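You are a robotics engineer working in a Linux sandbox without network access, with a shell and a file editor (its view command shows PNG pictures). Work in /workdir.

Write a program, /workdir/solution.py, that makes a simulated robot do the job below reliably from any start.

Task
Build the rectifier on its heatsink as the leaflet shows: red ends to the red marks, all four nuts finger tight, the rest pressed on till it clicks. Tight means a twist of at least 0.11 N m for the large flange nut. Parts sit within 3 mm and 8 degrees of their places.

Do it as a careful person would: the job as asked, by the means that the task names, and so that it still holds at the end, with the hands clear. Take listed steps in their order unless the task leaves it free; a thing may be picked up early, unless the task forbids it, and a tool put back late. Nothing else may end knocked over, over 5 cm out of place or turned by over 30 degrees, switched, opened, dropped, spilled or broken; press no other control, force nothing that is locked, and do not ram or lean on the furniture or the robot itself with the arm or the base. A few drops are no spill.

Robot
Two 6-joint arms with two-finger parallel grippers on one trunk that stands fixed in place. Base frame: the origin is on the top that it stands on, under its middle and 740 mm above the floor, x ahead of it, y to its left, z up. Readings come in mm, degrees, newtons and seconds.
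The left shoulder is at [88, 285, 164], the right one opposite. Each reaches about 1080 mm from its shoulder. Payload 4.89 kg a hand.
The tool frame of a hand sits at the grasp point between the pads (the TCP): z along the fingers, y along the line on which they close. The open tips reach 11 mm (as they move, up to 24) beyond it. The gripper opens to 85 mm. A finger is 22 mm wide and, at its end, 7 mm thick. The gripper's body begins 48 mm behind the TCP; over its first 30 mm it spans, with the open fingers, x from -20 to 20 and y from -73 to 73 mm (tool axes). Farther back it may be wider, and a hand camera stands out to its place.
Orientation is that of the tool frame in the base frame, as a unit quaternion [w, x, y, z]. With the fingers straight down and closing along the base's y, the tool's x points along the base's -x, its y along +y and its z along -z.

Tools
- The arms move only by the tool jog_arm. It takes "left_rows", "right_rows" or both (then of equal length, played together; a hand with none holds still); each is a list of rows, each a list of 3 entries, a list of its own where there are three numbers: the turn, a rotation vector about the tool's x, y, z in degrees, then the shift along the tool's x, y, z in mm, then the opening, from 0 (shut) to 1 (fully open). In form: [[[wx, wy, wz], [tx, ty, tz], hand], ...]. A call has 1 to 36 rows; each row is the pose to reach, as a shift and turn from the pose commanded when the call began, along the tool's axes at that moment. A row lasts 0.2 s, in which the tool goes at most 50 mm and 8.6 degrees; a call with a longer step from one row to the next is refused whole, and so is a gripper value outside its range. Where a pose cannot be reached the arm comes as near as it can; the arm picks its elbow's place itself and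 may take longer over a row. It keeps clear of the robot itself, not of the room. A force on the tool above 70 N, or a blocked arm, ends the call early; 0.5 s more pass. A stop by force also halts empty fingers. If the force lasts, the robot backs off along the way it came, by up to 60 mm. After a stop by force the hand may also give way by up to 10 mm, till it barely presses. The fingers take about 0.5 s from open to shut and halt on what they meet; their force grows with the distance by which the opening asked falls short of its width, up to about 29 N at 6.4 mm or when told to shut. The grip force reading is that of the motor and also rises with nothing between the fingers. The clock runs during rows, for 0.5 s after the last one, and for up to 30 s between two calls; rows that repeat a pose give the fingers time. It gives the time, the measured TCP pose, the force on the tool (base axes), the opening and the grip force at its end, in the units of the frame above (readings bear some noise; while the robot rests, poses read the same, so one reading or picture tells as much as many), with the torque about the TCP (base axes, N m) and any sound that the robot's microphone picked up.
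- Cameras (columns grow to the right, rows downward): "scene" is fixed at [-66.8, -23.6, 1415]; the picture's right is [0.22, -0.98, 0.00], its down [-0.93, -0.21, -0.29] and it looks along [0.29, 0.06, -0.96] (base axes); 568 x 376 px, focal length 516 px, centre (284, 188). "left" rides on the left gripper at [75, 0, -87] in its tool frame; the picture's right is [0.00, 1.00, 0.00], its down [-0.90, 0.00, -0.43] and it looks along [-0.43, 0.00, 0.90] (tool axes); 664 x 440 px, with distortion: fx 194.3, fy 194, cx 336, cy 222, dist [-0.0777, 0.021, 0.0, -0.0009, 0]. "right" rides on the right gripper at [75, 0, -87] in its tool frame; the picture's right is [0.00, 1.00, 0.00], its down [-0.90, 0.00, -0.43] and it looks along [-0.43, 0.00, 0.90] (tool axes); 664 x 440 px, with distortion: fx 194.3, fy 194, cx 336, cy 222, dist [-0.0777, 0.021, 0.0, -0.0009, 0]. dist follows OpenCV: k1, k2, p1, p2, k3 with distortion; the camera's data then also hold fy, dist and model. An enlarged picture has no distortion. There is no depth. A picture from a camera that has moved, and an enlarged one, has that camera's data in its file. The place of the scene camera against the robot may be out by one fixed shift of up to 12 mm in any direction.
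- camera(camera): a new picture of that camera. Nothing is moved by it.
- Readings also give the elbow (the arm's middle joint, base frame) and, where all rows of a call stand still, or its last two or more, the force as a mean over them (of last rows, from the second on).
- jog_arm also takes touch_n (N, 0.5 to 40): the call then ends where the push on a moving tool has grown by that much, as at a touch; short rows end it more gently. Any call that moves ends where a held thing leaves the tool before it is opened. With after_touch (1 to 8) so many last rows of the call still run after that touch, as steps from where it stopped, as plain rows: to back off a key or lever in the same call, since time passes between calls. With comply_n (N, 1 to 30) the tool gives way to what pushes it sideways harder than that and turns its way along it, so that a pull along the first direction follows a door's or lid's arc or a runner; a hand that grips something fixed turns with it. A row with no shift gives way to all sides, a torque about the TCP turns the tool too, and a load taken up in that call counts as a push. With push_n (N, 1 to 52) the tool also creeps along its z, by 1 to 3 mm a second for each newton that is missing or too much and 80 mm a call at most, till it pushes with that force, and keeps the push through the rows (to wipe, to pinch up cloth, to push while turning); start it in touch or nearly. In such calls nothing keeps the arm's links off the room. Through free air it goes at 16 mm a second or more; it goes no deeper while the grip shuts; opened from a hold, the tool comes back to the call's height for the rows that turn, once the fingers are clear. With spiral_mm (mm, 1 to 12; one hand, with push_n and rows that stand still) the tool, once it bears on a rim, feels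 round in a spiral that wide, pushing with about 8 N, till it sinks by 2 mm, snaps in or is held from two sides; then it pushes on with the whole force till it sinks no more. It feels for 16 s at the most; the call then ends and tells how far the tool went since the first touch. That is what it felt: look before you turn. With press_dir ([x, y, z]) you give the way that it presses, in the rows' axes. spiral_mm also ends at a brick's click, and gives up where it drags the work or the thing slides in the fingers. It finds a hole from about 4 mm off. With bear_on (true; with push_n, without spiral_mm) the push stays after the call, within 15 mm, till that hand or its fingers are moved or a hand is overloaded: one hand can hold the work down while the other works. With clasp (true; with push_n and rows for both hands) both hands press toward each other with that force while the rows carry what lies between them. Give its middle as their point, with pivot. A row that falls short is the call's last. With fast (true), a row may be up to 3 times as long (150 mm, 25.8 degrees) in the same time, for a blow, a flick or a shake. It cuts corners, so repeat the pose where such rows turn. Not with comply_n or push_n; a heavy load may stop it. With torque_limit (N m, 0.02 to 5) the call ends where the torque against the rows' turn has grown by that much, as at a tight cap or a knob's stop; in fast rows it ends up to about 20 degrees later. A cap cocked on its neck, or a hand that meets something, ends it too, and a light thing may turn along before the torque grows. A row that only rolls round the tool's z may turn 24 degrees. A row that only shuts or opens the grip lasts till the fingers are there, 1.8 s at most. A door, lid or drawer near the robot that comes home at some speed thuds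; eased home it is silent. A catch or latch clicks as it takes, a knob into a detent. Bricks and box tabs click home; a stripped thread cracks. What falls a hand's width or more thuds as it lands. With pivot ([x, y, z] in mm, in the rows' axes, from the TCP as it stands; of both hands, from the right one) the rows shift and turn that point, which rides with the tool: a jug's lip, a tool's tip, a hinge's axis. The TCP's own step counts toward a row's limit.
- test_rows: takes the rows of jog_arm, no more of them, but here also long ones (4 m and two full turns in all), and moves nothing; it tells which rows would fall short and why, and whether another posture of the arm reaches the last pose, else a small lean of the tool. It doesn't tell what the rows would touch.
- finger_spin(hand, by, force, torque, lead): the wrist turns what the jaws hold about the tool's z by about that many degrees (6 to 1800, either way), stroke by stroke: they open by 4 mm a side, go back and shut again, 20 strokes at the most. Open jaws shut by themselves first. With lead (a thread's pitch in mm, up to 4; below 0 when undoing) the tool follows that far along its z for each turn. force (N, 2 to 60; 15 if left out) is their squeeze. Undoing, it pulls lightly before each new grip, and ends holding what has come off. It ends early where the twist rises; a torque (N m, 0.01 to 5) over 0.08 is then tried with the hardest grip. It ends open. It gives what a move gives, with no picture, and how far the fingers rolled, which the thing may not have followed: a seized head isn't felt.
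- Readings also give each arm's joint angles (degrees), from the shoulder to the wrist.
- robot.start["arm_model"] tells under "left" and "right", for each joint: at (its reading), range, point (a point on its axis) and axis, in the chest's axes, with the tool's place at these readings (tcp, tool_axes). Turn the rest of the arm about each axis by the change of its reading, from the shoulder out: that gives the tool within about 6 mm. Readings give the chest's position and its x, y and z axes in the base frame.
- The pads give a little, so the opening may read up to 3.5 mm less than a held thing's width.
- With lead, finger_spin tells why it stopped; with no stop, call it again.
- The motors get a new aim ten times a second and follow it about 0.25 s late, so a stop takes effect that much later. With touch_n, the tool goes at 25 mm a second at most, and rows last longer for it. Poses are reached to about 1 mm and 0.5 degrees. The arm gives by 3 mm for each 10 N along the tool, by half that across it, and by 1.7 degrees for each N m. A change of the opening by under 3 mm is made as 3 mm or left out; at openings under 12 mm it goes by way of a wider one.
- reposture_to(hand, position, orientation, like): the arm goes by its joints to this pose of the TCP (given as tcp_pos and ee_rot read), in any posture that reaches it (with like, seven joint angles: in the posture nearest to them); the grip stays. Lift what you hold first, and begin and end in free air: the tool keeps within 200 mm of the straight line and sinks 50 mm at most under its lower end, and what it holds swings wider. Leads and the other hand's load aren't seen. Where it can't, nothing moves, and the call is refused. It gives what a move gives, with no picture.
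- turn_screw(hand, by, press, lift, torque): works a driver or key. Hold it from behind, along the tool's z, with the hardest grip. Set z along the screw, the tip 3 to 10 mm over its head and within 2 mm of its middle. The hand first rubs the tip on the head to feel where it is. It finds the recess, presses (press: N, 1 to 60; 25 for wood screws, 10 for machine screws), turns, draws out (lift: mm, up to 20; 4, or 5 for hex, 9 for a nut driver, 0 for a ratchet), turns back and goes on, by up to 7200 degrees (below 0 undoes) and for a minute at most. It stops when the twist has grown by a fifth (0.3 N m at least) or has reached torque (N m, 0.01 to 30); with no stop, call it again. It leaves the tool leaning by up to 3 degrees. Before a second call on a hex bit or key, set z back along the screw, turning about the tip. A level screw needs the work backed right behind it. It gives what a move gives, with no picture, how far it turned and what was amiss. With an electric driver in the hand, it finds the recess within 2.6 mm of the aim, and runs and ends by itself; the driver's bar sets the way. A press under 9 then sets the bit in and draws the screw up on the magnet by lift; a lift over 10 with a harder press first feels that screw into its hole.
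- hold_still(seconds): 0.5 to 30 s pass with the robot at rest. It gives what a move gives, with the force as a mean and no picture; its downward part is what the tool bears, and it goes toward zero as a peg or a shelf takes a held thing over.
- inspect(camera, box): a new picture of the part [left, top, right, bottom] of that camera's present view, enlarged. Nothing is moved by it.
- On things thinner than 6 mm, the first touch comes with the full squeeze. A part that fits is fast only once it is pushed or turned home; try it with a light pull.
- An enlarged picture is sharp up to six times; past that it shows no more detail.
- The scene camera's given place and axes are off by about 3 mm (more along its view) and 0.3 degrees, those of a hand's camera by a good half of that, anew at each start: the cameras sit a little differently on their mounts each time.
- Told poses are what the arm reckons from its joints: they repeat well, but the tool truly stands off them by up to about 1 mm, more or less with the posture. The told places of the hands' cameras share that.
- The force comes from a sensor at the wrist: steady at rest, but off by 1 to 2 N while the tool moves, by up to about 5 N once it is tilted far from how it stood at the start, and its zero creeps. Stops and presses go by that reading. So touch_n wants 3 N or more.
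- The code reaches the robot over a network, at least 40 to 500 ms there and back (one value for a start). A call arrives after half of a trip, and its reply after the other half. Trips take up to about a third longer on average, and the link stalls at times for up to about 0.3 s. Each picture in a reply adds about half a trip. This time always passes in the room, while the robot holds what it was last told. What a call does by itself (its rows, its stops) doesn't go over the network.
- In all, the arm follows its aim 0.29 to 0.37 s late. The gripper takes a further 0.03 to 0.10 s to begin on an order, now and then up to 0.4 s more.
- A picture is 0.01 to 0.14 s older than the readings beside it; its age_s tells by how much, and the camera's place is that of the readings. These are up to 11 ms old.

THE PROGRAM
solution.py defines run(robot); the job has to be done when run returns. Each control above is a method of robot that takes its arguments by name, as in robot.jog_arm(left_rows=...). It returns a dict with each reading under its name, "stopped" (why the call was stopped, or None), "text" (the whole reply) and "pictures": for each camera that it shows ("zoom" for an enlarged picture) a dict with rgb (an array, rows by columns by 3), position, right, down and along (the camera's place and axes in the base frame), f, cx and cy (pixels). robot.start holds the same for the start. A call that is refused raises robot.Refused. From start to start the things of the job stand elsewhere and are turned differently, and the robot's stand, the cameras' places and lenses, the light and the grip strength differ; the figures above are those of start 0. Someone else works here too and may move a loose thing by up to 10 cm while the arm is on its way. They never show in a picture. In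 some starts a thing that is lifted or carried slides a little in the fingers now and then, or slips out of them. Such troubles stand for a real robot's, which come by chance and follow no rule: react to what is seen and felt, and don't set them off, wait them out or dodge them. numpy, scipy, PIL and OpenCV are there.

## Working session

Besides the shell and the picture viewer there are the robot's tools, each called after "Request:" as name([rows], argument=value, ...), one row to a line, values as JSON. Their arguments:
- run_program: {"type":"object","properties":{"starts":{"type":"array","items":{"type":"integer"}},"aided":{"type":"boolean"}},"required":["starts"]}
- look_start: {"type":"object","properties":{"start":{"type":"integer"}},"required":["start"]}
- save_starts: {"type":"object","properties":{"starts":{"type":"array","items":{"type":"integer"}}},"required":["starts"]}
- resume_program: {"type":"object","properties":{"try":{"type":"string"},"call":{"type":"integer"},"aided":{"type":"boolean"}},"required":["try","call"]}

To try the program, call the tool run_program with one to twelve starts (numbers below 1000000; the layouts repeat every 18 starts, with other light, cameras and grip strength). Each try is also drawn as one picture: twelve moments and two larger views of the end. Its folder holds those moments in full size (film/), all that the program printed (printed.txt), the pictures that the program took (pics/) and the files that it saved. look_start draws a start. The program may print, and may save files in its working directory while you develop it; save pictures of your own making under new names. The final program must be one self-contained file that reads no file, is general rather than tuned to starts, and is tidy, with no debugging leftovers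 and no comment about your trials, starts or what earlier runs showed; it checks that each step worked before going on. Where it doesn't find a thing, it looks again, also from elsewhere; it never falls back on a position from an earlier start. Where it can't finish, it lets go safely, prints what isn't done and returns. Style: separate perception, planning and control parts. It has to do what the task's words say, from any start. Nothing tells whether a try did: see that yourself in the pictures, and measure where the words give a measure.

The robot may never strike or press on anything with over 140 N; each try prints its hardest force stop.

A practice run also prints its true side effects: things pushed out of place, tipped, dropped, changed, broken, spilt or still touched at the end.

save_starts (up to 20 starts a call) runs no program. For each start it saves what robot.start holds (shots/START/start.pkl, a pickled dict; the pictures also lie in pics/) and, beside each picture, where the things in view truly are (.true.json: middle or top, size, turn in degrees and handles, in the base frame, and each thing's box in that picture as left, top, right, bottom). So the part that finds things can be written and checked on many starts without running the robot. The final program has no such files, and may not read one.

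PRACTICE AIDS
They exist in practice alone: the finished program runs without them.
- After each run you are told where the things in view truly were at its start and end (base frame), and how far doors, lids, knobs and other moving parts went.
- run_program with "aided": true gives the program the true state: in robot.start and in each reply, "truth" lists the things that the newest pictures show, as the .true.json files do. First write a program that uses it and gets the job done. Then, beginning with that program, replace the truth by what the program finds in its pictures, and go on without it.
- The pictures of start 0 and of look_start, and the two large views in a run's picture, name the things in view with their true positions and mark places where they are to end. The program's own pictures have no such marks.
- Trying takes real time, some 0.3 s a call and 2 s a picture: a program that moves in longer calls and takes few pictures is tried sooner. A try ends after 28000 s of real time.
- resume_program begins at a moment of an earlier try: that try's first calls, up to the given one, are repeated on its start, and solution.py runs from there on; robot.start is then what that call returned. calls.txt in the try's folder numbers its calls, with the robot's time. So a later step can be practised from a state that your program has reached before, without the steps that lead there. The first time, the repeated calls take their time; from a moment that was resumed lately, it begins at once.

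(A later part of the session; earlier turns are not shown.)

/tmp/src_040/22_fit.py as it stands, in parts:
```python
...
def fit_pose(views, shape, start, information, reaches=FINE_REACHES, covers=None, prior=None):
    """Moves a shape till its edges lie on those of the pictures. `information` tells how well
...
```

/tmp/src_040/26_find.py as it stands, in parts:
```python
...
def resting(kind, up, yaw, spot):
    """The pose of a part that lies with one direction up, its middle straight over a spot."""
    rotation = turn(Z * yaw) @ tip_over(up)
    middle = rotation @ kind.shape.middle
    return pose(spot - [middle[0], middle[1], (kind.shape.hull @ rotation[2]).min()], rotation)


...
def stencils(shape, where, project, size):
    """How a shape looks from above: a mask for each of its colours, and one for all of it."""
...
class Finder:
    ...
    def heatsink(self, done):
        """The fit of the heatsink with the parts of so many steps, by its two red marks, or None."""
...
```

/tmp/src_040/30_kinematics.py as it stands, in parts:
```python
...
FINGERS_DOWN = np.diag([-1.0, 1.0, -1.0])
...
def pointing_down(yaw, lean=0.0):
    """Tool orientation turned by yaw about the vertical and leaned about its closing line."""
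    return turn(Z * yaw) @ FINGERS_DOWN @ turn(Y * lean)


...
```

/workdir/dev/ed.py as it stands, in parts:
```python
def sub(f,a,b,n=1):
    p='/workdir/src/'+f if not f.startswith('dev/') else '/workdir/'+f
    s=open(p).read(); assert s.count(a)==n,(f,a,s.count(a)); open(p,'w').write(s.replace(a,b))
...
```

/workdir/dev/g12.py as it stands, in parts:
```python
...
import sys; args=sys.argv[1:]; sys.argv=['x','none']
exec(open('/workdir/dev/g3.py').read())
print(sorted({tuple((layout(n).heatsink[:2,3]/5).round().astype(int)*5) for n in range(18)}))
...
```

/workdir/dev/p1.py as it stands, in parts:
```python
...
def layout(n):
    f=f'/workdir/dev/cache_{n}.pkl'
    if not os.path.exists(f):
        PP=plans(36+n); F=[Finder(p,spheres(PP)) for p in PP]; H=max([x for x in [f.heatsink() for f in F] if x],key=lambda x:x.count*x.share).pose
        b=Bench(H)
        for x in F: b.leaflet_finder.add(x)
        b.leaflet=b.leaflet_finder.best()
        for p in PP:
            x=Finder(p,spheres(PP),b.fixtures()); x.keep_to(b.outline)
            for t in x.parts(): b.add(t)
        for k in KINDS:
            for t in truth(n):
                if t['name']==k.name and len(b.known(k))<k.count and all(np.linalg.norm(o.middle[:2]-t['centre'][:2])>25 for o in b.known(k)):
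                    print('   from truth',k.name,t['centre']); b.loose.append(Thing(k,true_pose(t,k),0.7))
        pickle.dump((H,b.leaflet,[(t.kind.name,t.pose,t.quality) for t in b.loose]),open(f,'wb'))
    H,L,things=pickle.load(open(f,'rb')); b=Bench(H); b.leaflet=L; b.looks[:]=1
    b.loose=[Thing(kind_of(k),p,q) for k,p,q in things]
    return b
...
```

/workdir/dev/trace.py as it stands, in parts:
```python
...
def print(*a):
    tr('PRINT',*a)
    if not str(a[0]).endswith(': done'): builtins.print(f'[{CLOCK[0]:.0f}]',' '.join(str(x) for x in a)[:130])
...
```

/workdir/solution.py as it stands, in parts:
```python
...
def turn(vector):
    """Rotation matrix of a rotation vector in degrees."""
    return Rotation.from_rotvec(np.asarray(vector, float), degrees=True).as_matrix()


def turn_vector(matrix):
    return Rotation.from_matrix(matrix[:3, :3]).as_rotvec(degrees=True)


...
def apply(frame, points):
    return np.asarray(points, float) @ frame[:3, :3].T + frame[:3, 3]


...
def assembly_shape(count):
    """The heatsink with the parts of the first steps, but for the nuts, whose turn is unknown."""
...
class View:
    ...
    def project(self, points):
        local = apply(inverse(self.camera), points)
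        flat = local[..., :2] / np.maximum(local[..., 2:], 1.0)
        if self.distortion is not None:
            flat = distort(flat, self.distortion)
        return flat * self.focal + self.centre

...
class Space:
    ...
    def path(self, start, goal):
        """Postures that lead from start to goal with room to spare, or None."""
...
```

```bash
cd /workdir; cat src/00_head.py src/22_fit.py src/26_find.py
```

```text
"""Builds the welder's rectifier on its heatsink, in the order of the leaflet.

Lengths are in mm, angles in degrees, poses are 4 x 4 matrices in the base frame.
The file has five parts: shapes, perception, planning, control and the job itself.
"""
import contextlib
import copy
import functools
import itertools
import math
import re

import cv2
import numpy as np
from scipy.spatial import ConvexHull
from scipy.spatial.distance import cdist
from scipy.spatial.transform import Rotation

X, Y, Z = np.eye(3)


class Setback(Exception):
    """A step did not work out; the job may try it again. The weight tells how much that speaks
    against the pose of the arm: with 1 another pose is better, with 2 this one is of no use."""

    def __init__(self, message, weight=0):
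        super().__init__(message)
        self.weight = weight


def unit(v):
    v = np.asarray(v, float)
    return v / np.linalg.norm(v, axis=-1, keepdims=True)


def turn(vector):
    """Rotation matrix of a rotation vector in degrees."""
    return Rotation.from_rotvec(np.asarray(vector, float), degrees=True).as_matrix()


def turn_vector(matrix):
    return Rotation.from_matrix(matrix[:3, :3]).as_rotvec(degrees=True)


def pose(position=(0, 0, 0), rotation=None):
    result = np.eye(4)
    result[:3, 3] = position
    if rotation is not None:
        result[:3, :3] = rotation
    return result


def inverse(frame):
    return pose(-frame[:3, :3].T @ frame[:3, 3], frame[:3, :3].T)


def apply(frame, points):
    return np.asarray(points, float) @ frame[:3, :3].T + frame[:3, 3]


def shifted(frame, offset):
    return pose(frame[:3, 3] + offset, frame[:3, :3])


def angle_between(a, b):
    return math.degrees(math.acos(np.clip(unit(a) @ unit(b), -1, 1)))


def wrap(angle, period=360.0):
    return (angle + period / 2) % period - period / 2


def heading(vector):
    return math.degrees(math.atan2(vector[1], vector[0]))


def gap(a, b):
    """Distance and angle between two poses."""
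    return (np.linalg.norm(a[:3, 3] - b[:3, 3]),
            np.linalg.norm(turn_vector(a[:3, :3].T @ b[:3, :3])))


EDGE_WEIGHT = 0.15
FINE_REACHES = (8, 6, 4, 3, 2, 2)


class Fit:
    """A fitted pose, with the share of the shape's visible edges that the pictures bear out."""

    def __init__(self, where, matches):
        self.pose = where
        self.count = sum(match.count for match in matches)
        good = sum(((np.abs(m.offset) < 1.2) & (m.strength > 0.2)).sum() for m in matches)
        self.share = good / max(self.count, 1)


def spread(shifts, turns, axes=np.eye(3)):
    """Information matrix of a pose known to within these shifts and turns along the axes."""
    both = np.kron(np.eye(2), axes)
    return both @ np.diag(1 / np.square(np.r_[shifts, turns])) @ both.T


def fit_pose(views, shape, start, information, reaches=FINE_REACHES, covers=None, prior=None):
    """Moves a shape till its edges lie on those of the pictures. `information` tells how well
    `prior` (or the start) is known; `covers` gives for a view what may hide the shape."""
    where, prior = start, start if prior is None else prior
    for reach in (*reaches, None):
        matches = [EdgeMatch(view, shape, where, reach or 2, covers(view) if covers else ())
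                   for view in views]
        pivot = apply(where, shape.middle)
        error = np.r_[pivot - apply(prior, shape.middle), turn_vector(where[:3, :3] @ prior[:3, :3].T)]
        normal, pull = information.copy(), -information @ error
        for match in matches:
            if match.count:
                jacobian = match.pose_jacobian(pivot)
                weights = match.weights(reach or 2) * EDGE_WEIGHT / max(1, (reach or 2) / 3) ** 2
                normal += jacobian.T @ (jacobian * weights[:, None])
                pull += jacobian.T @ (weights * match.offset)
        if reach is None:
            return Fit(where, matches)
        where = nudged(where, np.linalg.solve(normal, pull), pivot)


def fit_mount(views):
    """How the camera truly sits on its hand, from pictures of the hand's own pads: the correction
    of its told place, and the share of the pads' edges that bear it out."""
    known, fits = np.diag(1 / np.square([2.5] * 3 + [0.1] * 3)), []
    pads = [pads_shape(view.opening) for view in views]
    starts = itertools.product((0, -1.5, 1.5, -3, 3), (0, -2.5, 2.5), (0, -3.5, 3.5))
    for start in sorted(starts, key=lambda start: np.linalg.norm(np.divide(start, (1.5, 2, 3)))):
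        mount = np.r_[start, 0.0, 0, 0]
        for reach in (20, 14, 9, 6, 4, 3, 2, 2):
            normal, pull, matches = known.copy(), -known @ mount, []
            for view, shape in zip(views, pads):
                view.mount = pose(mount[:3], turn(mount[3:]))
                matches.append(EdgeMatch(view, shape, view.tool, reach))
                jacobian = matches[-1].mount_jacobian()
                weights = matches[-1].weights(reach) * EDGE_WEIGHT / max(1, reach / 3) ** 2 / len(views)
                normal += jacobian.T @ (jacobian * weights[:, None])
                pull += jacobian.T @ (weights * matches[-1].offset)
            mount = mount + np.linalg.solve(normal, pull)
        fits.append(Fit(pose(mount[:3], turn(mount[3:])), matches))
        if fits[-1].share > 0.86:
            break
    return max(fits, key=lambda fit: fit.share)


def reaches_for(view, point, distance):
    """Falling widths of search, in pixels, that find edges up to a distance in mm away."""
    widest = max(distance * view.scale(point), 4.0)
    return (*np.geomspace(widest, 2, math.ceil(math.log(widest / 2, 1.45)) + 1), 2)


def hand_cover(view):
    """The gripper that carries a view's camera, as something that hides what lies behind."""
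    if view.tool is None:
        return []
    return [(fingers_shape(round(view.opening)), view.tool)]


@functools.lru_cache(maxsize=None)
def fingers_shape(width):
    solids = hand_shape(width).solids
    return Shape(solids[:1] + solids[3:], spacing=50.0)


def ramp(value, zero, one):
    return np.clip((value - zero) / (one - zero), 0, 1)


def colour_maps(rgb, bench):
    """For each colour of the parts, how well every pixel agrees with it (0 to 1)."""
    red, green, blue = cv2.split(np.log((rgb + 4) / (bench + 4)).astype(np.float32))
    light = np.maximum(np.maximum(red, green), blue)
    tint, hue = cv2.cartToPolar(red - green, blue - green, angleInDegrees=True)

    def hued(middle, width, least):
        return ramp(np.abs(wrap(hue - middle)), width + 3, width - 3) * ramp(tint, 0.6 * least, 1.2 * least)

    pale = ramp(tint, 0.24, 0.14)
    maps = {"red": hued(5, 24, 0.28), "yellow": hued(-90, 13, 0.5), "blue": hued(140, 28, 0.34),
            "wood": hued(-63, 12, 0.22), "white": pale * ramp(light, 0.12, 0.3),
            "black": ramp(tint, 0.4, 0.25) * ramp(light, -0.2, -0.55),
            "thing": ramp(np.hypot(tint / 0.06, light / 0.2), 0.7, 1.3)}
    glare = (np.maximum(0.5 * ramp(light, 0.35, 0.55), 0.8 * ramp(rgb[..., 0], 225, 245))
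             * (1 - np.maximum(maps["red"], maps["yellow"])))
    maps["copper"] = np.maximum(hued(-38, 16, 0.26), glare)
    maps["brass"] = np.maximum(hued(-66, 14, 0.18), glare)
    maps["steel"] = np.maximum(hued(145, 35, 0.085) * ramp(tint, 0.55, 0.4), 0.8 * maps["white"])
    maps["blank"] = maps["white"]
    maps["hole"] = np.maximum(ramp(light, -0.15, -0.45), 0.4 * maps["steel"])
    return maps


class Thing:
    """A part of some kind at a pose. `quality` tells how well the pictures bore it out.
    A `stray` was found by a search, and need not lie flat on the bench."""

    def __init__(self, kind, where, quality=1.0, stray=False):
        self.kind, self.pose, self.quality, self.stray = kind, where, quality, stray

    @property
    def middle(self):
        return apply(self.pose, self.kind.shape.middle)

    @property
    def hull(self):
        return apply(self.pose, self.kind.shape.hull)


def tip_over(up):
    """The least rotation that makes a direction point straight up."""
    axis = np.cross(up, Z)
    return turn((unit(axis) if axis.any() else X) * angle_between(up, Z))


def resting(kind, up, yaw, spot):
    """The pose of a part that lies with one direction up, its middle straight over a spot."""
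    rotation = turn(Z * yaw) @ tip_over(up)
    middle = rotation @ kind.shape.middle
    return pose(spot - [middle[0], middle[1], (kind.shape.hull @ rotation[2]).min()], rotation)


def nearest_lie(kind, where):
    """The direction that points up when a part is laid down with the least turn from a pose."""
    up = where[2, :3]
    if up[2] > 0.7:
        return Z
    lies = [turn(Z * yaw) @ lie for lie in kind.ups for yaw in range(0, 360, kind.period or 10)]
    return max(lies, key=lambda lie: lie @ up)


def laid_down(kind, where, view):
    """The nearest pose in which a part rests on the bench, on the same line of sight."""
    shape = kind.shape
    rotation = tip_over(where[:3, :3] @ nearest_lie(kind, where)) @ where[:3, :3]
    height = ((shape.middle - shape.hull) @ rotation[2]).max()
    middle = view.on_level(view.project(apply(where, shape.middle)), height)
    return pose(middle - rotation @ shape.middle, rotation)


def stencils(shape, where, project, size):
    """How a shape looks from above: a mask for each of its colours, and one for all of it."""
    patches = [(apply(where, solid.points), solid.colour) for solid in shape.solids]
    patches.sort(key=lambda patch: round(patch[0][:, 2].mean()))
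    patches += [(apply(where, mark.points), mark.colour) for mark in shape.marks
                if mark.colour and where[2, :3] @ mark.normal > 0.7]
    colours = list({colour for _, colour in patches})
    labels = np.zeros(size, np.uint8)
    for points, colour in patches:
        fill(labels, project(points), 1 + colours.index(colour))
    return {colour: labels == 1 + k for k, colour in enumerate(colours) if colour}, labels > 0


CLEAR_FIND, LEAST_FIND = 0.75, 0.5


class Finder:
    """Finds the parts in a plan view. `free` is where they are still looked for, and `riddles`
    are the patches (colour, area, spot) that no part explains well."""

    def __init__(self, plan, spheres, fixtures=()):
        self.plan, self.riddles = plan, []
        hidden = (~plan.seen).astype(np.uint8)
        for *centre, radius in spheres[spheres[:, 2] + spheres[:, 3] < plan.eye[2] - 30]:
            sight = unit(centre - plan.eye)
            across = unit(np.cross(sight, Y))
            rim = circle(radius, sides=12) @ np.array([across, np.cross(sight, across)])
            fill(hidden, plan.project(centre + rim), 1)
        for shape, where in hand_cover(plan):
            for solid in shape.solids:
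                fill(hidden, plan.project(apply(where, solid.points)), 1)
        self.open = hidden == 0
        self.free = self.open.copy()
        for shape, where in fixtures:
            self.block_out(shape, where, 3.0)
        self.maps = colour_maps(plan.smooth, bench_colour(plan.smooth, self.free))

    def block_out(self, shape, where, margin=2.0):
        mask = np.zeros(self.free.shape, np.uint8)
        for solid in shape.solids:
            fill(mask, self.plan.project(apply(where, solid.points)), 1)
        self.free &= ~grown(mask, round(margin / self.plan.pixel_size))

    def claim(self, thing):
        """Blocks out a thing, but not a link that lies on its rest."""
        above = self.free & (self.maps["copper"] > 0.55) & (thing.kind is LINK_REST)
        self.block_out(thing.kind.shape, thing.pose)
        self.free |= above

    def keep_to(self, outline):
        mask = np.zeros(self.free.shape, np.uint8)
        fill(mask, self.plan.project(outline), 1)
        self.free &= mask > 0

    def shows(self, points, mask=None):
        """Which of the points lie in the part of the picture that is open to view."""
        pixels = self.plan.project(points)
        mask = self.open if mask is None else mask
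        inside = self.plan.contains(pixels) & (points[..., 2] < self.plan.eye[2])
        column, row = np.where(inside[..., None], pixels, 0).round().astype(int).transpose(-1, *range(pixels.ndim - 1))
        return inside & mask[row, column]

    def misses(self, thing):
        """Whether the spot of a thing is in clear view, and it is not there."""
        return self.shows(thing.hull, self.free).all() and self.agreement(thing.kind, thing.pose) < 0.25

    def blobs(self, colour, usable, least_width=0):
        """Areas (mm^2), middles, half sizes and masks of the patches of a colour, largest first."""
        mask = ((self.maps[colour] > 0.55) & usable).astype(np.uint8)
        mask = cv2.morphologyEx(mask, cv2.MORPH_CLOSE, np.ones((3, 3), np.uint8))
        size = round(least_width / self.plan.pixel_size / 2) * 2 + 1
        mask = cv2.morphologyEx(mask, cv2.MORPH_OPEN, np.ones((size, size), np.uint8))
        _, labels, stats, _ = cv2.connectedComponentsWithStats(mask)
        for k in 1 + np.argsort(-stats[1:, 4]):
            yield (stats[k, 4] * self.plan.pixel_size ** 2, stats[k, :2] + stats[k, 2:4] // 2,
                   stats[k, 2:4].max() / 2, lambda k=k: labels == k)

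    def heatsink(self, done):
        """The fit of the heatsink with the parts of so many steps, by its two red marks, or None."""
        marks = [self.plan.on_level(middle, HEATSINK_TOP) for area, middle, *_
                 in self.blobs("red", self.open) if 110 < area < 420]
        fits = []
        for a, b in itertools.permutations(marks, 2):
            if abs(np.linalg.norm(b - a) - 72) < 6:
                start = pose((a + b) / 2, turn(Z * heading(b - a))) @ pose((0, 57, 0))
                fits.append(fit_pose([self.plan], assembly_shape(done), start,
                                     spread((4, 4, 0.5), (0.1, 0.1, 3)), covers=hand_cover))
        best = max(fits, key=lambda fit: fit.share, default=None)
        return best if best and best.share > 0.45 and best.count > 200 else None

    def parts(self, kinds, tumbled):
        """The parts of these kinds that lie on the bench. Those of a tumbled kind may lie any
        way up. Clear finds come first, doubtful ones share out what is left."""
        found, doubtful = [], []
        for colour, rivals in itertools.groupby(kinds, lambda kind: kind.colour):
            rivals, untried = list(rivals), np.ones_like(self.free)
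            lies = [(kind, up) for kind in rivals for up in kind.ups
                    if up is Z or kind in tumbled or kind.unsteady]
            for _ in range(12):
                blobs = self.blobs(colour, self.free & untried, rivals[0].least_width)
                area, middle, half, mask = next(blobs, (0,) * 4)
                if area < rivals[0].least_area:
                    break
                thing = self.identify(lies, middle, half)
                if thing and thing.quality > CLEAR_FIND:
                    found.append(thing)
                    self.claim(thing)
                else:
                    doubtful += [thing] if thing else []
                    self.riddles.append((colour, area, self.plan.on_level(middle, 12.0)))
                    untried &= ~mask()
        for thing in sorted(doubtful, key=lambda thing: -thing.quality * thing.kind.shape.radius ** 0.1):
            if self.agreement(thing.kind, thing.pose) > 0.3:
                found.append(thing)
                self.claim(thing)
        return found

    def _evidence(self, colour, middle, half):
        """A cut-out round a pixel: 1 for the colour, -1 against it, 0 where that isn't known."""
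        cut = [cv2.remap(image, pixel_grid(2 * half, 2 * half) + np.float32(middle - half), None,
                         cv2.INTER_NEAREST) for image in (self.maps[colour], self.free.view(np.uint8))]
        return (2 * cut[0] - 1) * cut[1]

    def identify(self, lies, middle, half):
        """The part that best explains a patch round a pixel, given as (kind, up) what it may be."""
        radius = lies[0][0].shape.radius / self.plan.pixel_size
        if half > 3 * radius:
            return None
        things = [self.refine(kind, where) for kind, where in self._guesses(lies, middle, half)]
        best = max(things, key=lambda thing: thing.quality + 0.06 * (thing.pose[2, 2] > 0.9))
        return best if best.quality > LEAST_FIND else None

    def _guesses(self, lies, middle, half):
        """The few resting poses that explain the colours round a pixel best."""
        radius = lies[0][0].shape.radius / self.plan.pixel_size
        step = max(1, round(radius / 22))
        size = round(1.25 * radius / step) + 3
        play = round(min(half, radius) * 0.6 / step) + 3
        reach = size + play

        @functools.lru_cache(maxsize=None)
        def evidence(colour):
            return cv2.resize(self._evidence(colour, middle, reach * step), (2 * reach, 2 * reach),
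                              interpolation=cv2.INTER_AREA)

        guesses = []
        for kind, up in lies:
            height = apply(resting(kind, up, 0, np.zeros(3)), kind.shape.middle)[2]
            spot = self.plan.on_level(middle, height) * (1, 1, 0)
            for yaw in kind.yaws(up, 400):
                masks, whole = stencils(kind.shape, resting(kind, up, yaw, spot),
                                        lambda p: (self.plan.project(p) - middle + 0.5) / step + size - 0.5,
                                        (2 * size, 2 * size))
                masks = {colour: mask.astype(np.float32) for colour, mask in masks.items()}
                score = sum(cv2.matchTemplate(evidence(colour), mask, cv2.TM_CCORR)
                            for colour, mask in masks.items())
                _, gain, _, corner = cv2.minMaxLoc(score)
                pixel = middle + (np.array(corner) - play) * step
                guesses.append((gain, kind, tuple(up), yaw, self.plan.on_level(pixel, height) * (1, 1, 0)))
        guesses.sort(key=lambda guess: -guess[0])
        chosen = []
        for gain, kind, up, yaw, spot in guesses:
            period = (kind.period or 1) if abs(up[2]) > 0.99 else 360
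            if (gain >= guesses[0][0] - 0.3 * abs(guesses[0][0]) and len(chosen) < 6
                    and not any(kind is k and up == u and abs(wrap(yaw - y, period)) < 25
                                for k, u, y, _ in chosen)):
                chosen.append((kind, up, yaw, spot))
        return [(kind, resting(kind, np.array(up), yaw, spot)) for kind, up, yaw, spot in chosen]

    def refine(self, kind, start):
        """The part fitted near a pose: lying flat, or else propped on something."""
        reach = min(12.0, max(4.0, kind.shape.radius / 9 / self.plan.pixel_size))
        reaches = (reach, 0.7 * reach, *FINE_REACHES[2:])
        flat = fit_pose([self.plan], kind.shape, start, spread((4, 4, 0.3), (0.3, 0.3, 8)), reaches, hand_cover)
        fits = [(flat.share, flat)]
        if kind.shape.radius > 40:
            free = fit_pose([self.plan], kind.shape, flat.pose, spread((8, 8, 8), (8, 8, 8)), reaches, hand_cover)
            fits.append((free.share - 0.06, free))
        share, fit = max(fits, key=lambda pair: pair[0])
        return Thing(kind, fit.pose, math.sqrt(max(share, 0) * self.agreement(kind, fit.pose)))

    def agreement(self, kind, where):
        """How well the colours on and round a part agree with a pose of it (0 to 1)."""
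        middle = self.plan.project(apply(where, kind.shape.middle)).round()
        half = round(1.4 * kind.shape.radius / self.plan.pixel_size) + 8
        masks, whole = stencils(kind.shape, where, lambda p: self.plan.project(p) - middle + half,
                                (2 * half, 2 * half))
        evidence = {colour: self._evidence(colour, middle, half) for colour in {*masks, kind.colour}}
        known = evidence[kind.colour] != 0
        if not any(mask.any() for mask in masks.values()) or known[whole].mean() < 0.6:
            return 0.0
        shares = [(mask.sum() ** 0.5, 0.5 + 0.5 * evidence[colour][mask].mean())
                  for colour, mask in masks.items() if mask.any()]
        weights, shares = np.array(shares).T
        inside = np.exp(np.average(np.log(0.1 + 0.9 * shares), weights=weights))
        distance = cv2.distanceTransform((~whole).view(np.uint8), cv2.DIST_L2, 3) * self.plan.pixel_size
        around = np.maximum(evidence[kind.colour][(distance > 1.5) & (distance < 5)], 0).mean()
        return float(np.clip(inside - (0.5 if kind.colour == "black" else 1.2) * around, 0, 1))


class LeafletFinder:
    """Gathers, picture by picture, where the lower edge of the leaflet behind the heatsink runs."""

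    def __init__(self, heatsink):
        self.frames = [heatsink @ pose((0, distance, -HEATSINK_TOP), turn(Z * yaw))
                       for yaw in range(-9, 10) for distance in range(140, 270, 3)]
        self.along = np.arange(-380, 381, 5.0)
        self.votes = np.zeros((len(self.frames), len(self.along)))

    def add(self, finder):
        line = self.along[:, None] * X
        sides = []
        for offsets in ((3, 7, 14), (-3, -7, -14)):
            points = [np.array([apply(frame, line + Y * offset) for frame in self.frames]) for offset in offsets]
            sides.append((np.mean([lookup(finder.maps["thing"], finder.plan.project(p)) for p in points], 0),
                          finder.shows(points[-1])))
        (behind, open_behind), (before, open_before) = sides
        self.votes += (behind - before - 0.35) * open_behind * open_before

    def best(self):
        """The pose of the middle of that edge, or None while too little of it was seen."""
        sums = cv2.boxFilter(self.votes, -1, (round(LEAFLET_WIDTH / 5) + 1, 1), normalize=False,
                             borderType=cv2.BORDER_CONSTANT) - np.abs(self.along) / 1000
        row, column = np.unravel_index(sums.argmax(), sums.shape)
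        return self.frames[row] @ pose(self.along[column] * X) if sums.max() > 8 else None
```

```bash
cd /workdir; cp -r src /tmp/src_043; grep -n "pointing_down(" src/*.py; sed -n 1,14p src/30_kinematics.py; grep -n "fit_pose(" -A2 src/*.py | grep -v "^--" | cut -c1-170; cat dev/ed.py
```

```text
src/30_kinematics.py:9:def pointing_down(yaw, lean=0.0):
src/34_moves.py:124:            tool = pose((0, 0, height + tip_reach(opening)), pointing_down(yaw + 90))
src/36_lookout.py:37:        tool = pose((*(bench.heatsink[:2, 3] + (x, y)), LOOKOUT_HEIGHT), pointing_down(yaw))
src/36_lookout.py:50:        height, rotation = 230 + 1.3 * reach + rise, pointing_down(yaw)
src/50_job.py:92:            self.crew.go(pose((275, y, LOOKOUT_HEIGHT), pointing_down(0)))
# ======================================================================================
# Planning: the arms' postures, clearances and paths
# ======================================================================================

FINGERS_DOWN = np.diag([-1.0, 1.0, -1.0])
UPPER_ARM, FOREARM, SIDE_STEP, WRIST_STEP, TOOL_LENGTH = 425.0, 392.0, 134.0, 100.0, 242.0


def pointing_down(yaw, lean=0.0):
    """Tool orientation turned by yaw about the vertical and leaned about its closing line."""
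    return turn(Z * yaw) @ FINGERS_DOWN @ turn(Y * lean)


def beads(start, end, radius, count):
src/22_fit.py:21:def fit_pose(views, shape, start, information, reaches=FINE_REACHES, covers=None, prior=None):
src/22_fit.py-22-    """Moves a shape till its edges lie on those of the pictures. `information` tells how well
src/22_fit.py-23-    `prior` (or the start) is known; `covers` gives for a view what may hide the shape."""
src/26_find.py:161:                fits.append(fit_pose([self.plan], assembly_shape(done), start,
src/26_find.py-162-                                     spread((4, 4, 0.5), (0.1, 0.1, 3)), covers=hand_cover))
src/26_find.py-163-        best = max(fits, key=lambda fit: fit.share, default=None)
src/26_find.py:249:        flat = fit_pose([self.plan], kind.shape, start, spread((4, 4, 0.3), (0.3, 0.3, 8)), reaches, hand_cover)
src/26_find.py-250-        fits = [(flat.share, flat)]
src/26_find.py-251-        if kind.shape.radius > 40:
src/26_find.py:252:            free = fit_pose([self.plan], kind.shape, flat.pose, spread((8, 8, 8), (8, 8, 8)), reaches, hand_cover)
src/26_find.py-253-            fits.append((free.share - 0.06, free))
src/26_find.py-254-        share, fit = max(fits, key=lambda pair: pair[0])
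src/27_measure.py:17:    return fit_pose([view], thing.kind.shape, thing.pose, information,
src/27_measure.py-18-                    reaches_for(view, thing.middle, 2.5), lambda view: hand_cover(view) + work)
src/27_measure.py-19-
src/27_measure.py:26:    steady = fit_pose([view], kind.shape, expected, spread((0.8, 0.5, 0.6), (0.5, 0.7, 0.5), axes),
src/27_measure.py-27-                      reaches, hand_cover)
src/27_measure.py-28-    if steady.share > 0.7:
src/27_measure.py:32:        fits = [fit_pose([view], kind.shape, nudged(expected, np.r_[axes @ (x, 0, z), axes[:, 1] * angle], pivot),
src/27_measure.py-33-                         loose, reaches, hand_cover)
src/27_measure.py-34-                for x in (0, -4, 4) for z in (0, 4, 9) for angle in {swing, -swing}]
src/27_measure.py:43:    return fit_pose([view], assembly_shape(done), heatsink,
src/27_measure.py-44-                    spread((distance / 2, distance / 2, 0.4), (0.1, 0.1, distance / 6)),
src/27_measure.py-45-                    reaches_for(view, heatsink[:3, 3], distance), lambda view: hand_cover(view) + covers)
src/27_measure.py:65:    return max((fit_pose([view], kind.shape, start, spread((0.8, 0.8, 1.5), (1, 1, yaw)),
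src/27_measure.py-66-                         reaches_for(view, place[:3, 3], 2.5), lambda view: hand_cover(view) + others)
src/27_measure.py-67-                for start in starts), key=lambda fit: fit.share)
src/27_search.py:137:    where = fit_pose(views[:1], shape, start, free, reaches, covers).pose
src/27_search.py-138-    sight = unit(apply(where, shape.middle) - views[0].eye)
src/27_search.py-139-    where = max((shifted(where, sight * depth) for depth in np.arange(-21, 22, 3.0)),
src/27_search.py:141:    return fit_pose(views, shape, where, free, FINE_REACHES[1:], covers)
src/27_search.py-142-
src/27_search.py-143-
src/27_search.py:146:    fit = fit_pose(views, kind.shape, laid_down(kind, where, views[0]), spread((3, 3, 1), (0.3, 0.3, 8)),
src/27_search.py-147-                   FINE_REACHES, covers)
src/27_search.py-148-    fit.pose = shifted(fit.pose, -Z * apply(fit.pose, kind.shape.hull)[:, 2].min())
def sub(f,a,b,n=1):
    p='/workdir/src/'+f if not f.startswith('dev/') else '/workdir/'+f
    s=open(p).read(); assert s.count(a)==n,(f,a,s.count(a)); open(p,'w').write(s.replace(a,b))
def between(f,a,b,new):
    p='/workdir/src/'+f if not f.startswith('dev/') else '/workdir/'+f
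    s=open(p).read(); assert s.count(a)==1,(f,a,s.count(a)); i=s.index(a); j=s.index(b,i+1) if b else len(s)
    open(p,'w').write(s[:i]+new+s[j:])
```

```bash
cd /workdir; cat src/50_job.py
```

```text
# ======================================================================================
# The job
# ======================================================================================

FIRST_LOOKS = (("right", -40), ("left", 240), ("right", -180), ("left", 80))
ATTEMPTS, LOOKS, PATIENCE = 30, 9, 900.0
PUSH, FIRM_PUSH, TIGHT = 28.0, 40.0, 0.18
MISHAPS = (Setback, ArithmeticError, LookupError, ValueError, cv2.error)


class Progress:
    """How far the part of a step has come: whether it is `laid` in its place and `fast` there,
    and how often it has been pressed or turned anew."""

    def __init__(self):
        self.laid, self.fast, self.efforts = False, False, 0


class Job:
    """Fits the parts step by step, and checks each before it goes on."""

    def __init__(self, robot):
        self.crew, self.bench, self.progress = Crew(robot), None, Progress()
        self.lookouts, self.bearings = [], itertools.count(0, 75)

    @property
    def arm(self):
        return self.crew.arm

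    def planner(self, planner=Planner):
        self.crew.room = known_room(self.bench)
        return planner(self.bench, self.crew.linkages, self.arm.side, self.arm.posture)

    def run(self):
        try:
            self.persist("the heatsink", self.find_heatsink)
            self.persist("the survey", self.survey)
            for step in STEPS[self.bench.done:]:
                self.persist(step.name, functools.partial(self.attempt, step))
        except Setback as setback:
            undone = STEPS[self.bench.done if self.bench else 0:]
            print(f"Giving up ({setback}). Not done: {', '.join(step.name for step in undone)}.")
        self.withdraw()

    def persist(self, name, action):
        """Repeats an action till it tells that it is done, but not for ever."""
        deadline = self.crew.clock + PATIENCE
        for _ in range(ATTEMPTS):
            try:
                self.recover()
                if action():
                    return
            except MISHAPS as mishap:
                print(f"{name}: {mishap}")
            if self.crew.clock > deadline:
                break
        raise Setback(f"{name} did not work out")

    def recover(self):
        """Leaves the hand empty and in free air."""
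        arm = self.arm
        if arm.holding:
            self.put_back()
        elif arm.hold:
            self.bench.lose(arm.hold.kind, apply(arm.load, arm.hold.kind.shape.middle))
            arm.hold = None
        if self.bench:
            if arm.hand == 0 and arm.width > 1:
                arm.open_to(arm.width + 8)
            self.crew.back_out()

    def withdraw(self):
        for _ in range(4):
            try:
                self.recover()
                self.crew.park()
                return
            except MISHAPS as mishap:
                print(f"While withdrawing: {mishap}")

    # ---- Looking round

    def plan_view(self, low, high, tiles):
        views = [self.arm.look(), *(self.arm.look_at(tile, 6) for tile in tiles)]
        return PlanView(views, low, high, 0.7)

    def find_heatsink(self):
        self.crew.raise_hands()
        for side, y in FIRST_LOOKS:
            self.crew.use(side)
            self.arm.set_opening(FULL_OPENING)
            self.crew.go(pose((275, y, LOOKOUT_HEIGHT), pointing_down(0)))
            plan = self.plan_view(*tiles_over(np.array([(100, y - 340, 0), (500, y + 420, 0)], float), np.ones(2)))
            fit = Finder(plan, self.crew.spheres()).heatsink(0)
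            if fit:
                self.bench = Bench(fit.pose)
                self.take_in(plan)
                return True
        raise Setback("it is not in sight")

    def take_in(self, plan, tumbled=()):
        """Enters what a plan view shows."""
        bench, spheres = self.bench, self.crew.spheres()
        finder = Finder(plan, spheres, bench.fixtures()[:1 + bench.done])
        bench.leaflet_finder.add(finder)
        bench.leaflet = bench.leaflet_finder.best()
        if bench.leaflet is not None:
            finder.block_out(LEAFLET, bench.leaflet, 3.0)
        finder.keep_to(bench.outline)
        bench.loose = [thing for thing in bench.loose if not finder.misses(thing)]
        for thing in finder.parts([kind for kind in KINDS if bench.left(kind)], tumbled):
            bench.add(thing)
        bench.riddles = [riddle for riddle in bench.riddles if not finder.shows(riddle[2])] + finder.riddles
        seen = in_sight(plan, spheres, hand_cover(plan) + bench.fixtures()[:1], bench.cells)
        bench.looks[seen & finder.shows(bench.cells)] += 1

    def look_round(self, tumbled=()):
        """One more look from where most is seen of what is still wanted."""
        side, tool = best_lookout(self.planner(), self.crew.lenses, self.lookouts[-8:])
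        self.lookouts.append(tool)
        self.crew.use(side)
        self.arm.set_opening(FULL_OPENING)
        self.crew.go(tool)
        seen = in_sight(self.arm.predicted_view(tool), self.crew.spheres(), [], self.bench.cells)
        self.take_in(self.plan_view(*tiles_over(self.bench.cells[seen], self.bench.wanted()[seen])), tumbled)

    def survey(self):
        """Looks round till all is found, or nearly all of the bench has been seen."""
        bench = self.bench
        for _ in range(LOOKS):
            complete = bench.leaflet is not None and all(len(bench.known(kind)) == kind.count for kind in KINDS)
            if complete or len(self.lookouts) >= 4:
                break
            self.look_round()
        return True

    def search(self, kind, spot, reach):
        """Looks from two sides for a part that may lie in any pose near a spot. Tells whether it is there."""
        bench, searches = self.bench, []
        side, tools = best_stands(self.planner(), self.crew.lenses, spot, reach, next(self.bearings))
        self.crew.use(side)
        self.arm.set_opening(FULL_OPENING)
        for tool in tools:
            self.crew.go(tool)
            view = self.arm.look_at(spot + np.c_[circle(reach), np.zeros(24)], 0.5 * kind.shape.radius)
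            align(view, bench)
            searches.append(Search(view, self.crew.spheres(), bench, kind, spot, reach))
        stray = find_stray(searches)
        if stray:
            bench.add(stray)
        return stray in bench.loose

    def find(self, kind):
        """The loose parts of a kind to choose from. It looks round first where none is known well,
        or where something has been stirred up; in between it searches where one may have got to."""
        bench = self.bench
        for look in range(LOOKS):
            known = [thing for thing in bench.known(kind) if thing.quality > 0.62 - 0.06 * max(0, look - 3)]
            if known and not (bench.stirred and (look == 0 or look < 3 and len(known) < bench.left(kind))):
                bench.stirred = False
                return ([thing for thing in known if thing.stray]
                        or [thing for thing in known if thing.quality > known[0].quality - 0.2])
            if look in (1, 3) and kind in bench.lost:
                self.search(kind, (bench.heatsink[:3, 3] if look == 1 else bench.lost[kind]) + 12 * Z, 115)
            elif look in (3, 5, 7) and (spot := bench.next_riddle(kind)) is not None:
                self.search(kind, spot, 30)
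            else:
                self.look_round({*bench.lost, kind} if look > 1 else {*bench.lost})
        raise Setback(f"no {kind.name} is in sight")

    # ---- Taking and setting down

    def attempt(self, wanted):
        """Gets on with a step, or with an earlier one that has come undone. Tells whether it is done."""
        bench, step = self.bench, STEPS[self.bench.done]
        if not self.progress.laid:
            self.fetch(step)
        if self.progress.laid and (self.progress.fast or self.secure(step)):
            bench.done, self.progress = bench.done + 1, Progress()
            print(f"{step.name}: done")
        return wanted in STEPS[:bench.done]

    def fetch(self, step):
        """Takes a part to its place, or else makes that easier for the next attempt."""
        thing, move = self.choose(self.find(step.kind), step)
        self.approach(thing, move)
        if not (thing.stray or self.look_closely(thing)):
            return
        if thing.kind is step.kind:
            thing, move = self.choose([thing], step)
            if thing.kind is not step.kind:
                return
            self.approach(thing, move)
        with self.noting(move.side, thing.pose @ move.hold.tool):
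            self.take(thing, move)
        with self.noting(move.side, move.goal @ move.hold.tool):
            if move.final:
                self.install(step, inverse(self.bench.place(step)) @ move.goal)
            else:
                self.set_down(move.goal, move.hold)

    @contextlib.contextmanager
    def noting(self, side, tool):
        """Notes where an arm fails, so that the next plan goes another way."""
        try:
            yield
        except Setback as setback:
            self.bench.mishaps += [(side, tool)] * setback.weight
            raise

    def choose(self, things, step):
        """The thing to move next, and the move: one of the things if possible, else a neighbour."""
        for planner in (self.planner(), self.planner(BoldPlanner)):
            for plan in (planner.direct, planner.relay):
                moves = [(thing, move) for thing in things if (move := plan(thing, step))]
                if moves:
                    return min(moves, key=lambda pair: pair[1].cost)
            neighbour, move = planner.clear_away(things[0])
            if move:
                return neighbour, move
        self.reconsider(things[0])
        raise Setback(f"no way to take the {step.kind.name}")

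    def reconsider(self, thing):
        """Searches for a part that may not lie as it seemed to. Tells whether it is there."""
        self.bench.remove(thing)
        found = self.search(thing.kind, thing.middle, 30)
        if not found:
            self.bench.refute(thing)
        return found

    def approach(self, thing, move):
        with self.noting(move.side, thing.pose @ move.hold.tool):
            self.crew.use(move.side, move.parking)
            self.arm.set_opening(move.opening)
            self.crew.go_before(thing.pose @ move.hold.tool)

    def look_closely(self, thing):
        """Makes sure of a part from above. Tells whether it plainly rests there; if not, it is
        searched for, and the next attempt starts from what that shows."""
        bench, kind = self.bench, thing.kind
        rivals = [other for other in KINDS if other.colour == kind.colour and bench.left(other)]
        tumbled = rivals if kind in bench.lost or thing.pose[2, 2] < 0.9 else []
        seen = examine(self.arm.look_at(thing.hull, 35), thing, rivals, tumbled, self.crew.spheres(),
                       bench.fixtures())
        if seen and seen.kind is not kind:
            bench.refute(thing)
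            bench.add(seen)
        elif seen and seen.quality > 0.72 and (seen.pose[2, 2] > 0.98 or not kind.unsteady):
            thing.pose, thing.quality = seen.pose, max(seen.quality, 0.8)
            return True
        elif not self.reconsider(thing) and seen:
            bench.add(Thing(kind, seen.pose, seen.quality + 0.1, stray=True))
        return False

    def take(self, thing, move):
        arm, hold = self.arm, move.hold
        tool = thing.pose @ hold.tool
        over = tip_reach(move.opening) - apply(inverse(hold.tool), hold.grip.patch)[:, 2].min() + 16
        arm.move(tool @ pose(-Z * over))
        fit = fit_lying(arm.look_at(thing.hull, 6), thing, self.bench.cover())
        if fit.share < 0.45:
            self.bench.refute(thing)
            raise Setback(f"the {thing.kind.name} has moved")
        thing.pose = fit.pose
        tool = thing.pose @ hold.tool
        arm.move(tool @ pose(-Z * (over - 4)))
        if arm.feel(tool, 7.0, 5.0) and gap(arm.tool, tool)[0] > 2.5:
            self.bench.suspect(thing.middle, 130)
            raise Setback(f"the fingers met something beside the {thing.kind.name}", 1)
        arm.open_to(0)
        slip = inverse(tool) @ arm.tool
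        arm.hold = Hold(thing.kind, hold.grip, hold.tool @ pose(slip[:3, 3] * (1, 0, 1)))
        if not arm.holding:
            arm.hold = None
            arm.open_to(move.opening)
            raise Setback(f"the fingers did not close on the {thing.kind.name}", 1)
        self.bench.remove(thing)
        self.crew.back_out(40)
        self.check_hold(self.look_at_load())

    def look_at_load(self, also=np.zeros((0, 3)), margin=6):
        arm = self.arm
        return arm.look_at(np.vstack([apply(arm.load, arm.hold.kind.shape.hull), also]), margin)

    def check_hold(self, view):
        """Measures how the part sits in the fingers."""
        arm, hold = self.arm, self.arm.hold
        fit = fit_held(view, hold.kind, inverse(hold.tool))
        if fit.share < 0.3:
            raise Setback(f"the {hold.kind.name} is not seen in the fingers as it should be")
        arm.hold = Hold(hold.kind, hold.grip, inverse(fit.pose) @ view.tool)

    def put_back(self):
        """Lays the part in the hand on a free spot, however it hangs."""
        arm = self.arm
        with contextlib.suppress(Setback):
            self.check_hold(self.look_at_load(margin=20))
        self.crew.back_out()
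        goal = self.planner().unload(arm.side, self.crew.parking, arm.hold, arm.load)
        with self.noting(arm.side, goal @ arm.hold.tool):
            self.set_down(goal, arm.hold, anyway=True)

    def set_down(self, goal, planned, anyway=False):
        """Lowers the part till it touches. Where that comes too early, it lets go only `anyway`.
        A part that has swung out of the planned hold is left to swing back as it touches."""
        arm, kind, tool = self.arm, planned.kind, goal @ self.arm.hold.tool
        if gap(arm.hold.tool, planned.tool)[1] > 15 or not self.crew.has_room(tool):
            tool = goal @ planned.tool
        self.crew.go_over(tool)
        if not anyway:
            lowest = apply(tool @ inverse(arm.hold.tool), kind.shape.hull)[:, 2].min()
            arm.move(shifted(tool, Z * (34 - lowest)))
        arm.feel(shifted(tool, -Z * 6), step=5.0)
        early = arm.tool[2, 3] > tool[2, 3] + 9
        if early and not anyway:
            self.bench.suspect(goal[:3, 3], 100)
            raise Setback("the spot for the part is not free")
        if early or angle_between(settled(kind, goal[2, :3]), goal[2, :3]) > 9:
            self.bench.lose(kind, goal[:3, 3])
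        else:
            self.bench.loose.append(Thing(kind, goal, 0.95))
        self.let_go()

    def let_go(self):
        arm = self.arm
        width, arm.hold = arm.hold.grip.width, None
        arm.open_to(width + 10)
        self.crew.back_out(60)

    # ---- Fitting

    def install(self, step, variant):
        """Puts the held part in its place; `variant` is its turn there, where that is free."""
        arm, bench = self.arm, self.bench

        def aim(height):
            return shifted(bench.place(step) @ variant @ arm.hold.tool, Z * height)

        self.check_upright(step, aim(0))
        self.crew.go_over(aim(0))
        view = arm.look_at(apply(bench.heatsink, HEATSINK.hull))
        self.locate_work(view, 4.0)
        self.check_hold(self.look_at_load())
        self.check_upright(step, aim(0))
        self.check_links(view)
        arm.move(aim(step.entry + 6))
        for _ in range(3):
            view = self.look_at_load(apply(bench.place(step), step.kind.shape.hull), 20)
            self.check_hold(view)
            self.locate_work(view, 1.5)
            self.check_upright(step, aim(0))
            miss = gap(arm.tool, aim(step.entry + 6))
            arm.move(aim(step.entry + 6))
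            if miss[0] < 1.5 and miss[1] < 1:
                break
        {"click": self.click_home, "lay": self.lay_on, "screw": self.screw_on}[step.fastening](step, aim)

    def load_cover(self, view):
        """The part in the hand as something that hides the work in a picture."""
        hold = self.arm.hold
        return [(hold.kind.shape, view.tool @ inverse(hold.tool))] if hold else []

    def locate_work(self, view, distance):
        bench = self.bench
        fit = fit_work(view, bench.done, bench.heatsink, bench.fitted_nuts() + self.load_cover(view), distance)
        if fit.share > 0.35:
            bench.heatsink = fit.pose

    def check_links(self, view):
        """Till a nut is on, a link may be knocked off its studs; then it has to be laid anew."""
        bench = self.bench
        for number, step in enumerate(STEPS[:bench.done]):
            if step.fastening == "lay" and not bench.fitted_nuts():
                place = bench.place(step)
                fit = fit_placed(view, step.kind, place, bench.fitted()[:number] + self.load_cover(view))
                if fit.count > 100 and rise_over_seat(fit, step, place) is None:
                    bench.undo(number)
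                    raise Setback(f"the {step.name} has got out of its place")

    def check_upright(self, step, tool):
        """A part has to be taken anew if it has slid too far to be fitted with the tool at a pose."""
        hold = self.arm.hold
        tip = apply(hold.tool, Z * tip_reach(hold.grip.width)) - hold.grip.middle
        if (angle_between(hold.tool[:3, 2], -Z) > (4 if step.kind is NUT else 10) or tip[2] > 0
                or step.kind is NUT and np.linalg.norm(tip[:2]) > 1.8 or not self.crew.has_room(tool)):
            raise Setback(f"the {step.kind.name} has slid in the fingers")

    def click_home(self, step, aim):
        arm, progress = self.arm, self.progress
        arm.move(aim(step.entry + 3))
        progress.fast = arm.press(PUSH, 3, spiral_mm=3)
        if not progress.fast and (not arm.holding or arm.tool[2, 3] - aim(0)[2, 3] > min(step.entry - 2, 5)):
            raise Setback("it does not go in")
        progress.laid = True
        self.let_go()

    def lay_on(self, step, aim):
        arm = self.arm
        arm.feel(aim(-3), step=2.0)
        if arm.tool[2, 3] - aim(0)[2, 3] > 3.5:
            raise Setback("it does not go over the studs")
        self.progress.laid = True
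        self.let_go()

    def screw_on(self, step, aim):
        """Starts the nut on its thread, and tries that with a light pull before the fingers open."""
        arm = self.arm
        if not arm.feel(aim(step.entry - 4), step=1.5):
            raise Setback("it did not meet the stud")
        arm.twist(45, arm.load[:3, 3], 4.0)
        height = arm.tool[2, 3]
        if not arm.feel(shifted(arm.aim, Z * 5), step=1.0) or arm.tool[2, 3] > height + 1.5:
            raise Setback("its thread did not catch")
        self.progress.laid, arm.hold = True, None
        arm.press(4.0)
        self.tighten(step.entry - 1.2)

    def tighten(self, travel):
        """Spins the nut down. It is fast if the twist rises once it has gone down that far."""
        rolled, stop = 0.0, None
        while not stop and rolled < 360 * (travel + 5) / PITCH:
            angle, stop = self.arm.spin(1800, TIGHT)
            rolled += max(angle, 100)
        self.progress.fast = "torque asked" in (stop or "") and rolled > 360 * travel / PITCH
        if self.arm.width < 19:
            self.arm.open_to(23)
        self.crew.back_out(60)

    def secure(self, step):
        """Looks at a part that is laid in its place, and makes it fast. Tells whether it is."""
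        progress, rise = self.progress, self.check_placed(step)
        if step.fastening == "lay" or step.fastening == "click" and progress.efforts > 1 and rise < 1:
            return True
        progress.efforts += 1
        if step.fastening == "click":
            self.press_home(step)
        else:
            self.turn_anew(step, rise)
        return progress.fast

    def check_placed(self, step):
        """Looks whether the part is in its place. Gives how far it stands above its seat."""
        arm, bench = self.arm, self.bench
        view = arm.look_at(apply(bench.place(step), step.kind.shape.hull), 20)
        self.locate_work(view, 4.0)
        place = bench.place(step)
        rise = rise_over_seat(fit_placed(view, step.kind, place, bench.fitted()), step, place)
        if rise is None:
            self.progress = Progress()
            bench.lose(step.kind, place[:3, 3])
            raise Setback("it does not sit in its place")
        return rise

    def press_home(self, step):
        """Presses on the part with the finger tips, astride the tab where that comes through."""
        arm, opening = self.arm, 8 if step.kind is SENSOR else 0
        tool = self.planner().working_pose(arm.side, self.crew.parking, step, step.press, opening)
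        arm.set_opening(opening)
        self.crew.go_before(tool)
        arm.move(shifted(tool, Z * 9))
        self.progress.fast = arm.press(FIRM_PUSH, 10)
        self.crew.back_out(60)

    def turn_anew(self, step, rise):
        """Takes a new grip on a nut that stands on its stud, and tightens it."""
        arm, opening = self.arm, 24
        tool = self.planner().working_pose(arm.side, self.crew.parking, step, rise + 4.5, opening)
        arm.set_opening(opening)
        self.crew.go_before(tool)
        arm.move(shifted(tool, Z * 20))
        arm.feel(tool, 7.0)
        self.tighten(rise - 1.2)


def run(robot):
    Job(robot).run()
```

```bash
cd /workdir; cat > /tmp/e.py <<'EOF'
import sys; sys.path.insert(0,'/workdir/dev')
from ed import *
sub('30_kinematics.py','''def pointing_down(yaw, lean=0.0):
    """Tool orientation turned by yaw about the vertical and leaned about its closing line."""
    return turn(Z * yaw) @ FINGERS_DOWN @ turn(Y * lean)''','''def pointing_down(yaw):
    """Tool orientation with the fingers down, turned by yaw about the vertical."""
    return turn(Z * yaw) @ FINGERS_DOWN''')
sub('22_fit.py','''covers=None, prior=None):
    """Moves a shape till its edges lie on those of the pictures. `information` tells how well
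    `prior` (or the start) is known; `covers` gives for a view what may hide the shape."""
    where, prior = start, start if prior is None else prior''','''covers=None):
    """Moves a shape till its edges lie on those of the pictures. `information` tells how well
    the start is known; `covers` gives for a view what may hide the shape."""
    where = start''')
sub('22_fit.py','apply(prior, shape.middle), turn_vector(where[:3, :3] @ prior[:3, :3].T)]','apply(start, shape.middle), turn_vector(where[:3, :3] @ start[:3, :3].T)]')
sub('26_find.py','''    def heatsink(self, done):
        """The fit of the heatsink with the parts of so many steps, by its two red marks, or None."""''','''    def heatsink(self):
        """The fit of the bare heatsink, by its two red marks, or None."""''')
sub('26_find.py','fit_pose([self.plan], assembly_shape(done), start,','fit_pose([self.plan], assembly_shape(0), start,')
sub('50_job.py','.heatsink(0)','.heatsink()')
sub('26_find.py','''                masks, whole = stencils(kind.shape, resting(kind, up, yaw, spot),
                                        lambda p: (self.plan.project(p) - middle + 0.5) / step + size - 0.5,
                                        (2 * size, 2 * size))''','''                masks, _ = stencils(kind.shape, resting(kind, up, yaw, spot),
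                                    lambda p: (self.plan.project(p) - middle + 0.5) / step + size - 0.5,
                                    (2 * size, 2 * size))''')
EOF
python3 /tmp/e.py; python3 dev/build.py; python3 /tmp/unused.py; grep -n "prior" solution.py; diff <(cat /tmp/src_043/*.py) <(cat src/*.py) | wc -l; grep -n "def assembly_shape" -A10 solution.py; python3 -c "
import importlib.util as u
s=u.spec_from_file_location('s','/workdir/solution.py'); m=u.module_from_spec(s); s.loader.exec_module(m); print(m.pointing_down(30))"; cp solution.py /tmp/solution_044.py
```

```text
2843 lines
unused arg _candidates where 1946
unused arg _candidates obstacles 1946
unused arg lay_on step 2763
44
455:def assembly_shape(count):
456-    """The heatsink with the parts of the first steps, but for the nuts, whose turn is unknown."""
457-    solids, marks = list(HEATSINK.solids), list(HEATSINK.marks)
458-    for step in STEPS[:count]:
459-        if step.kind is not NUT:
460-            solids += [solid.placed(step.place) for solid in step.kind.shape.solids]
461-            marks += [mark.placed(step.place) for mark in step.kind.shape.marks]
462-    return Shape(solids, marks, 2.0)
463-
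464-
465-# ======================================================================================
[[-0.8660254 -0.5        0.       ]
 [-0.5        0.8660254  0.       ]
 [ 0.         0.        -1.       ]]
```

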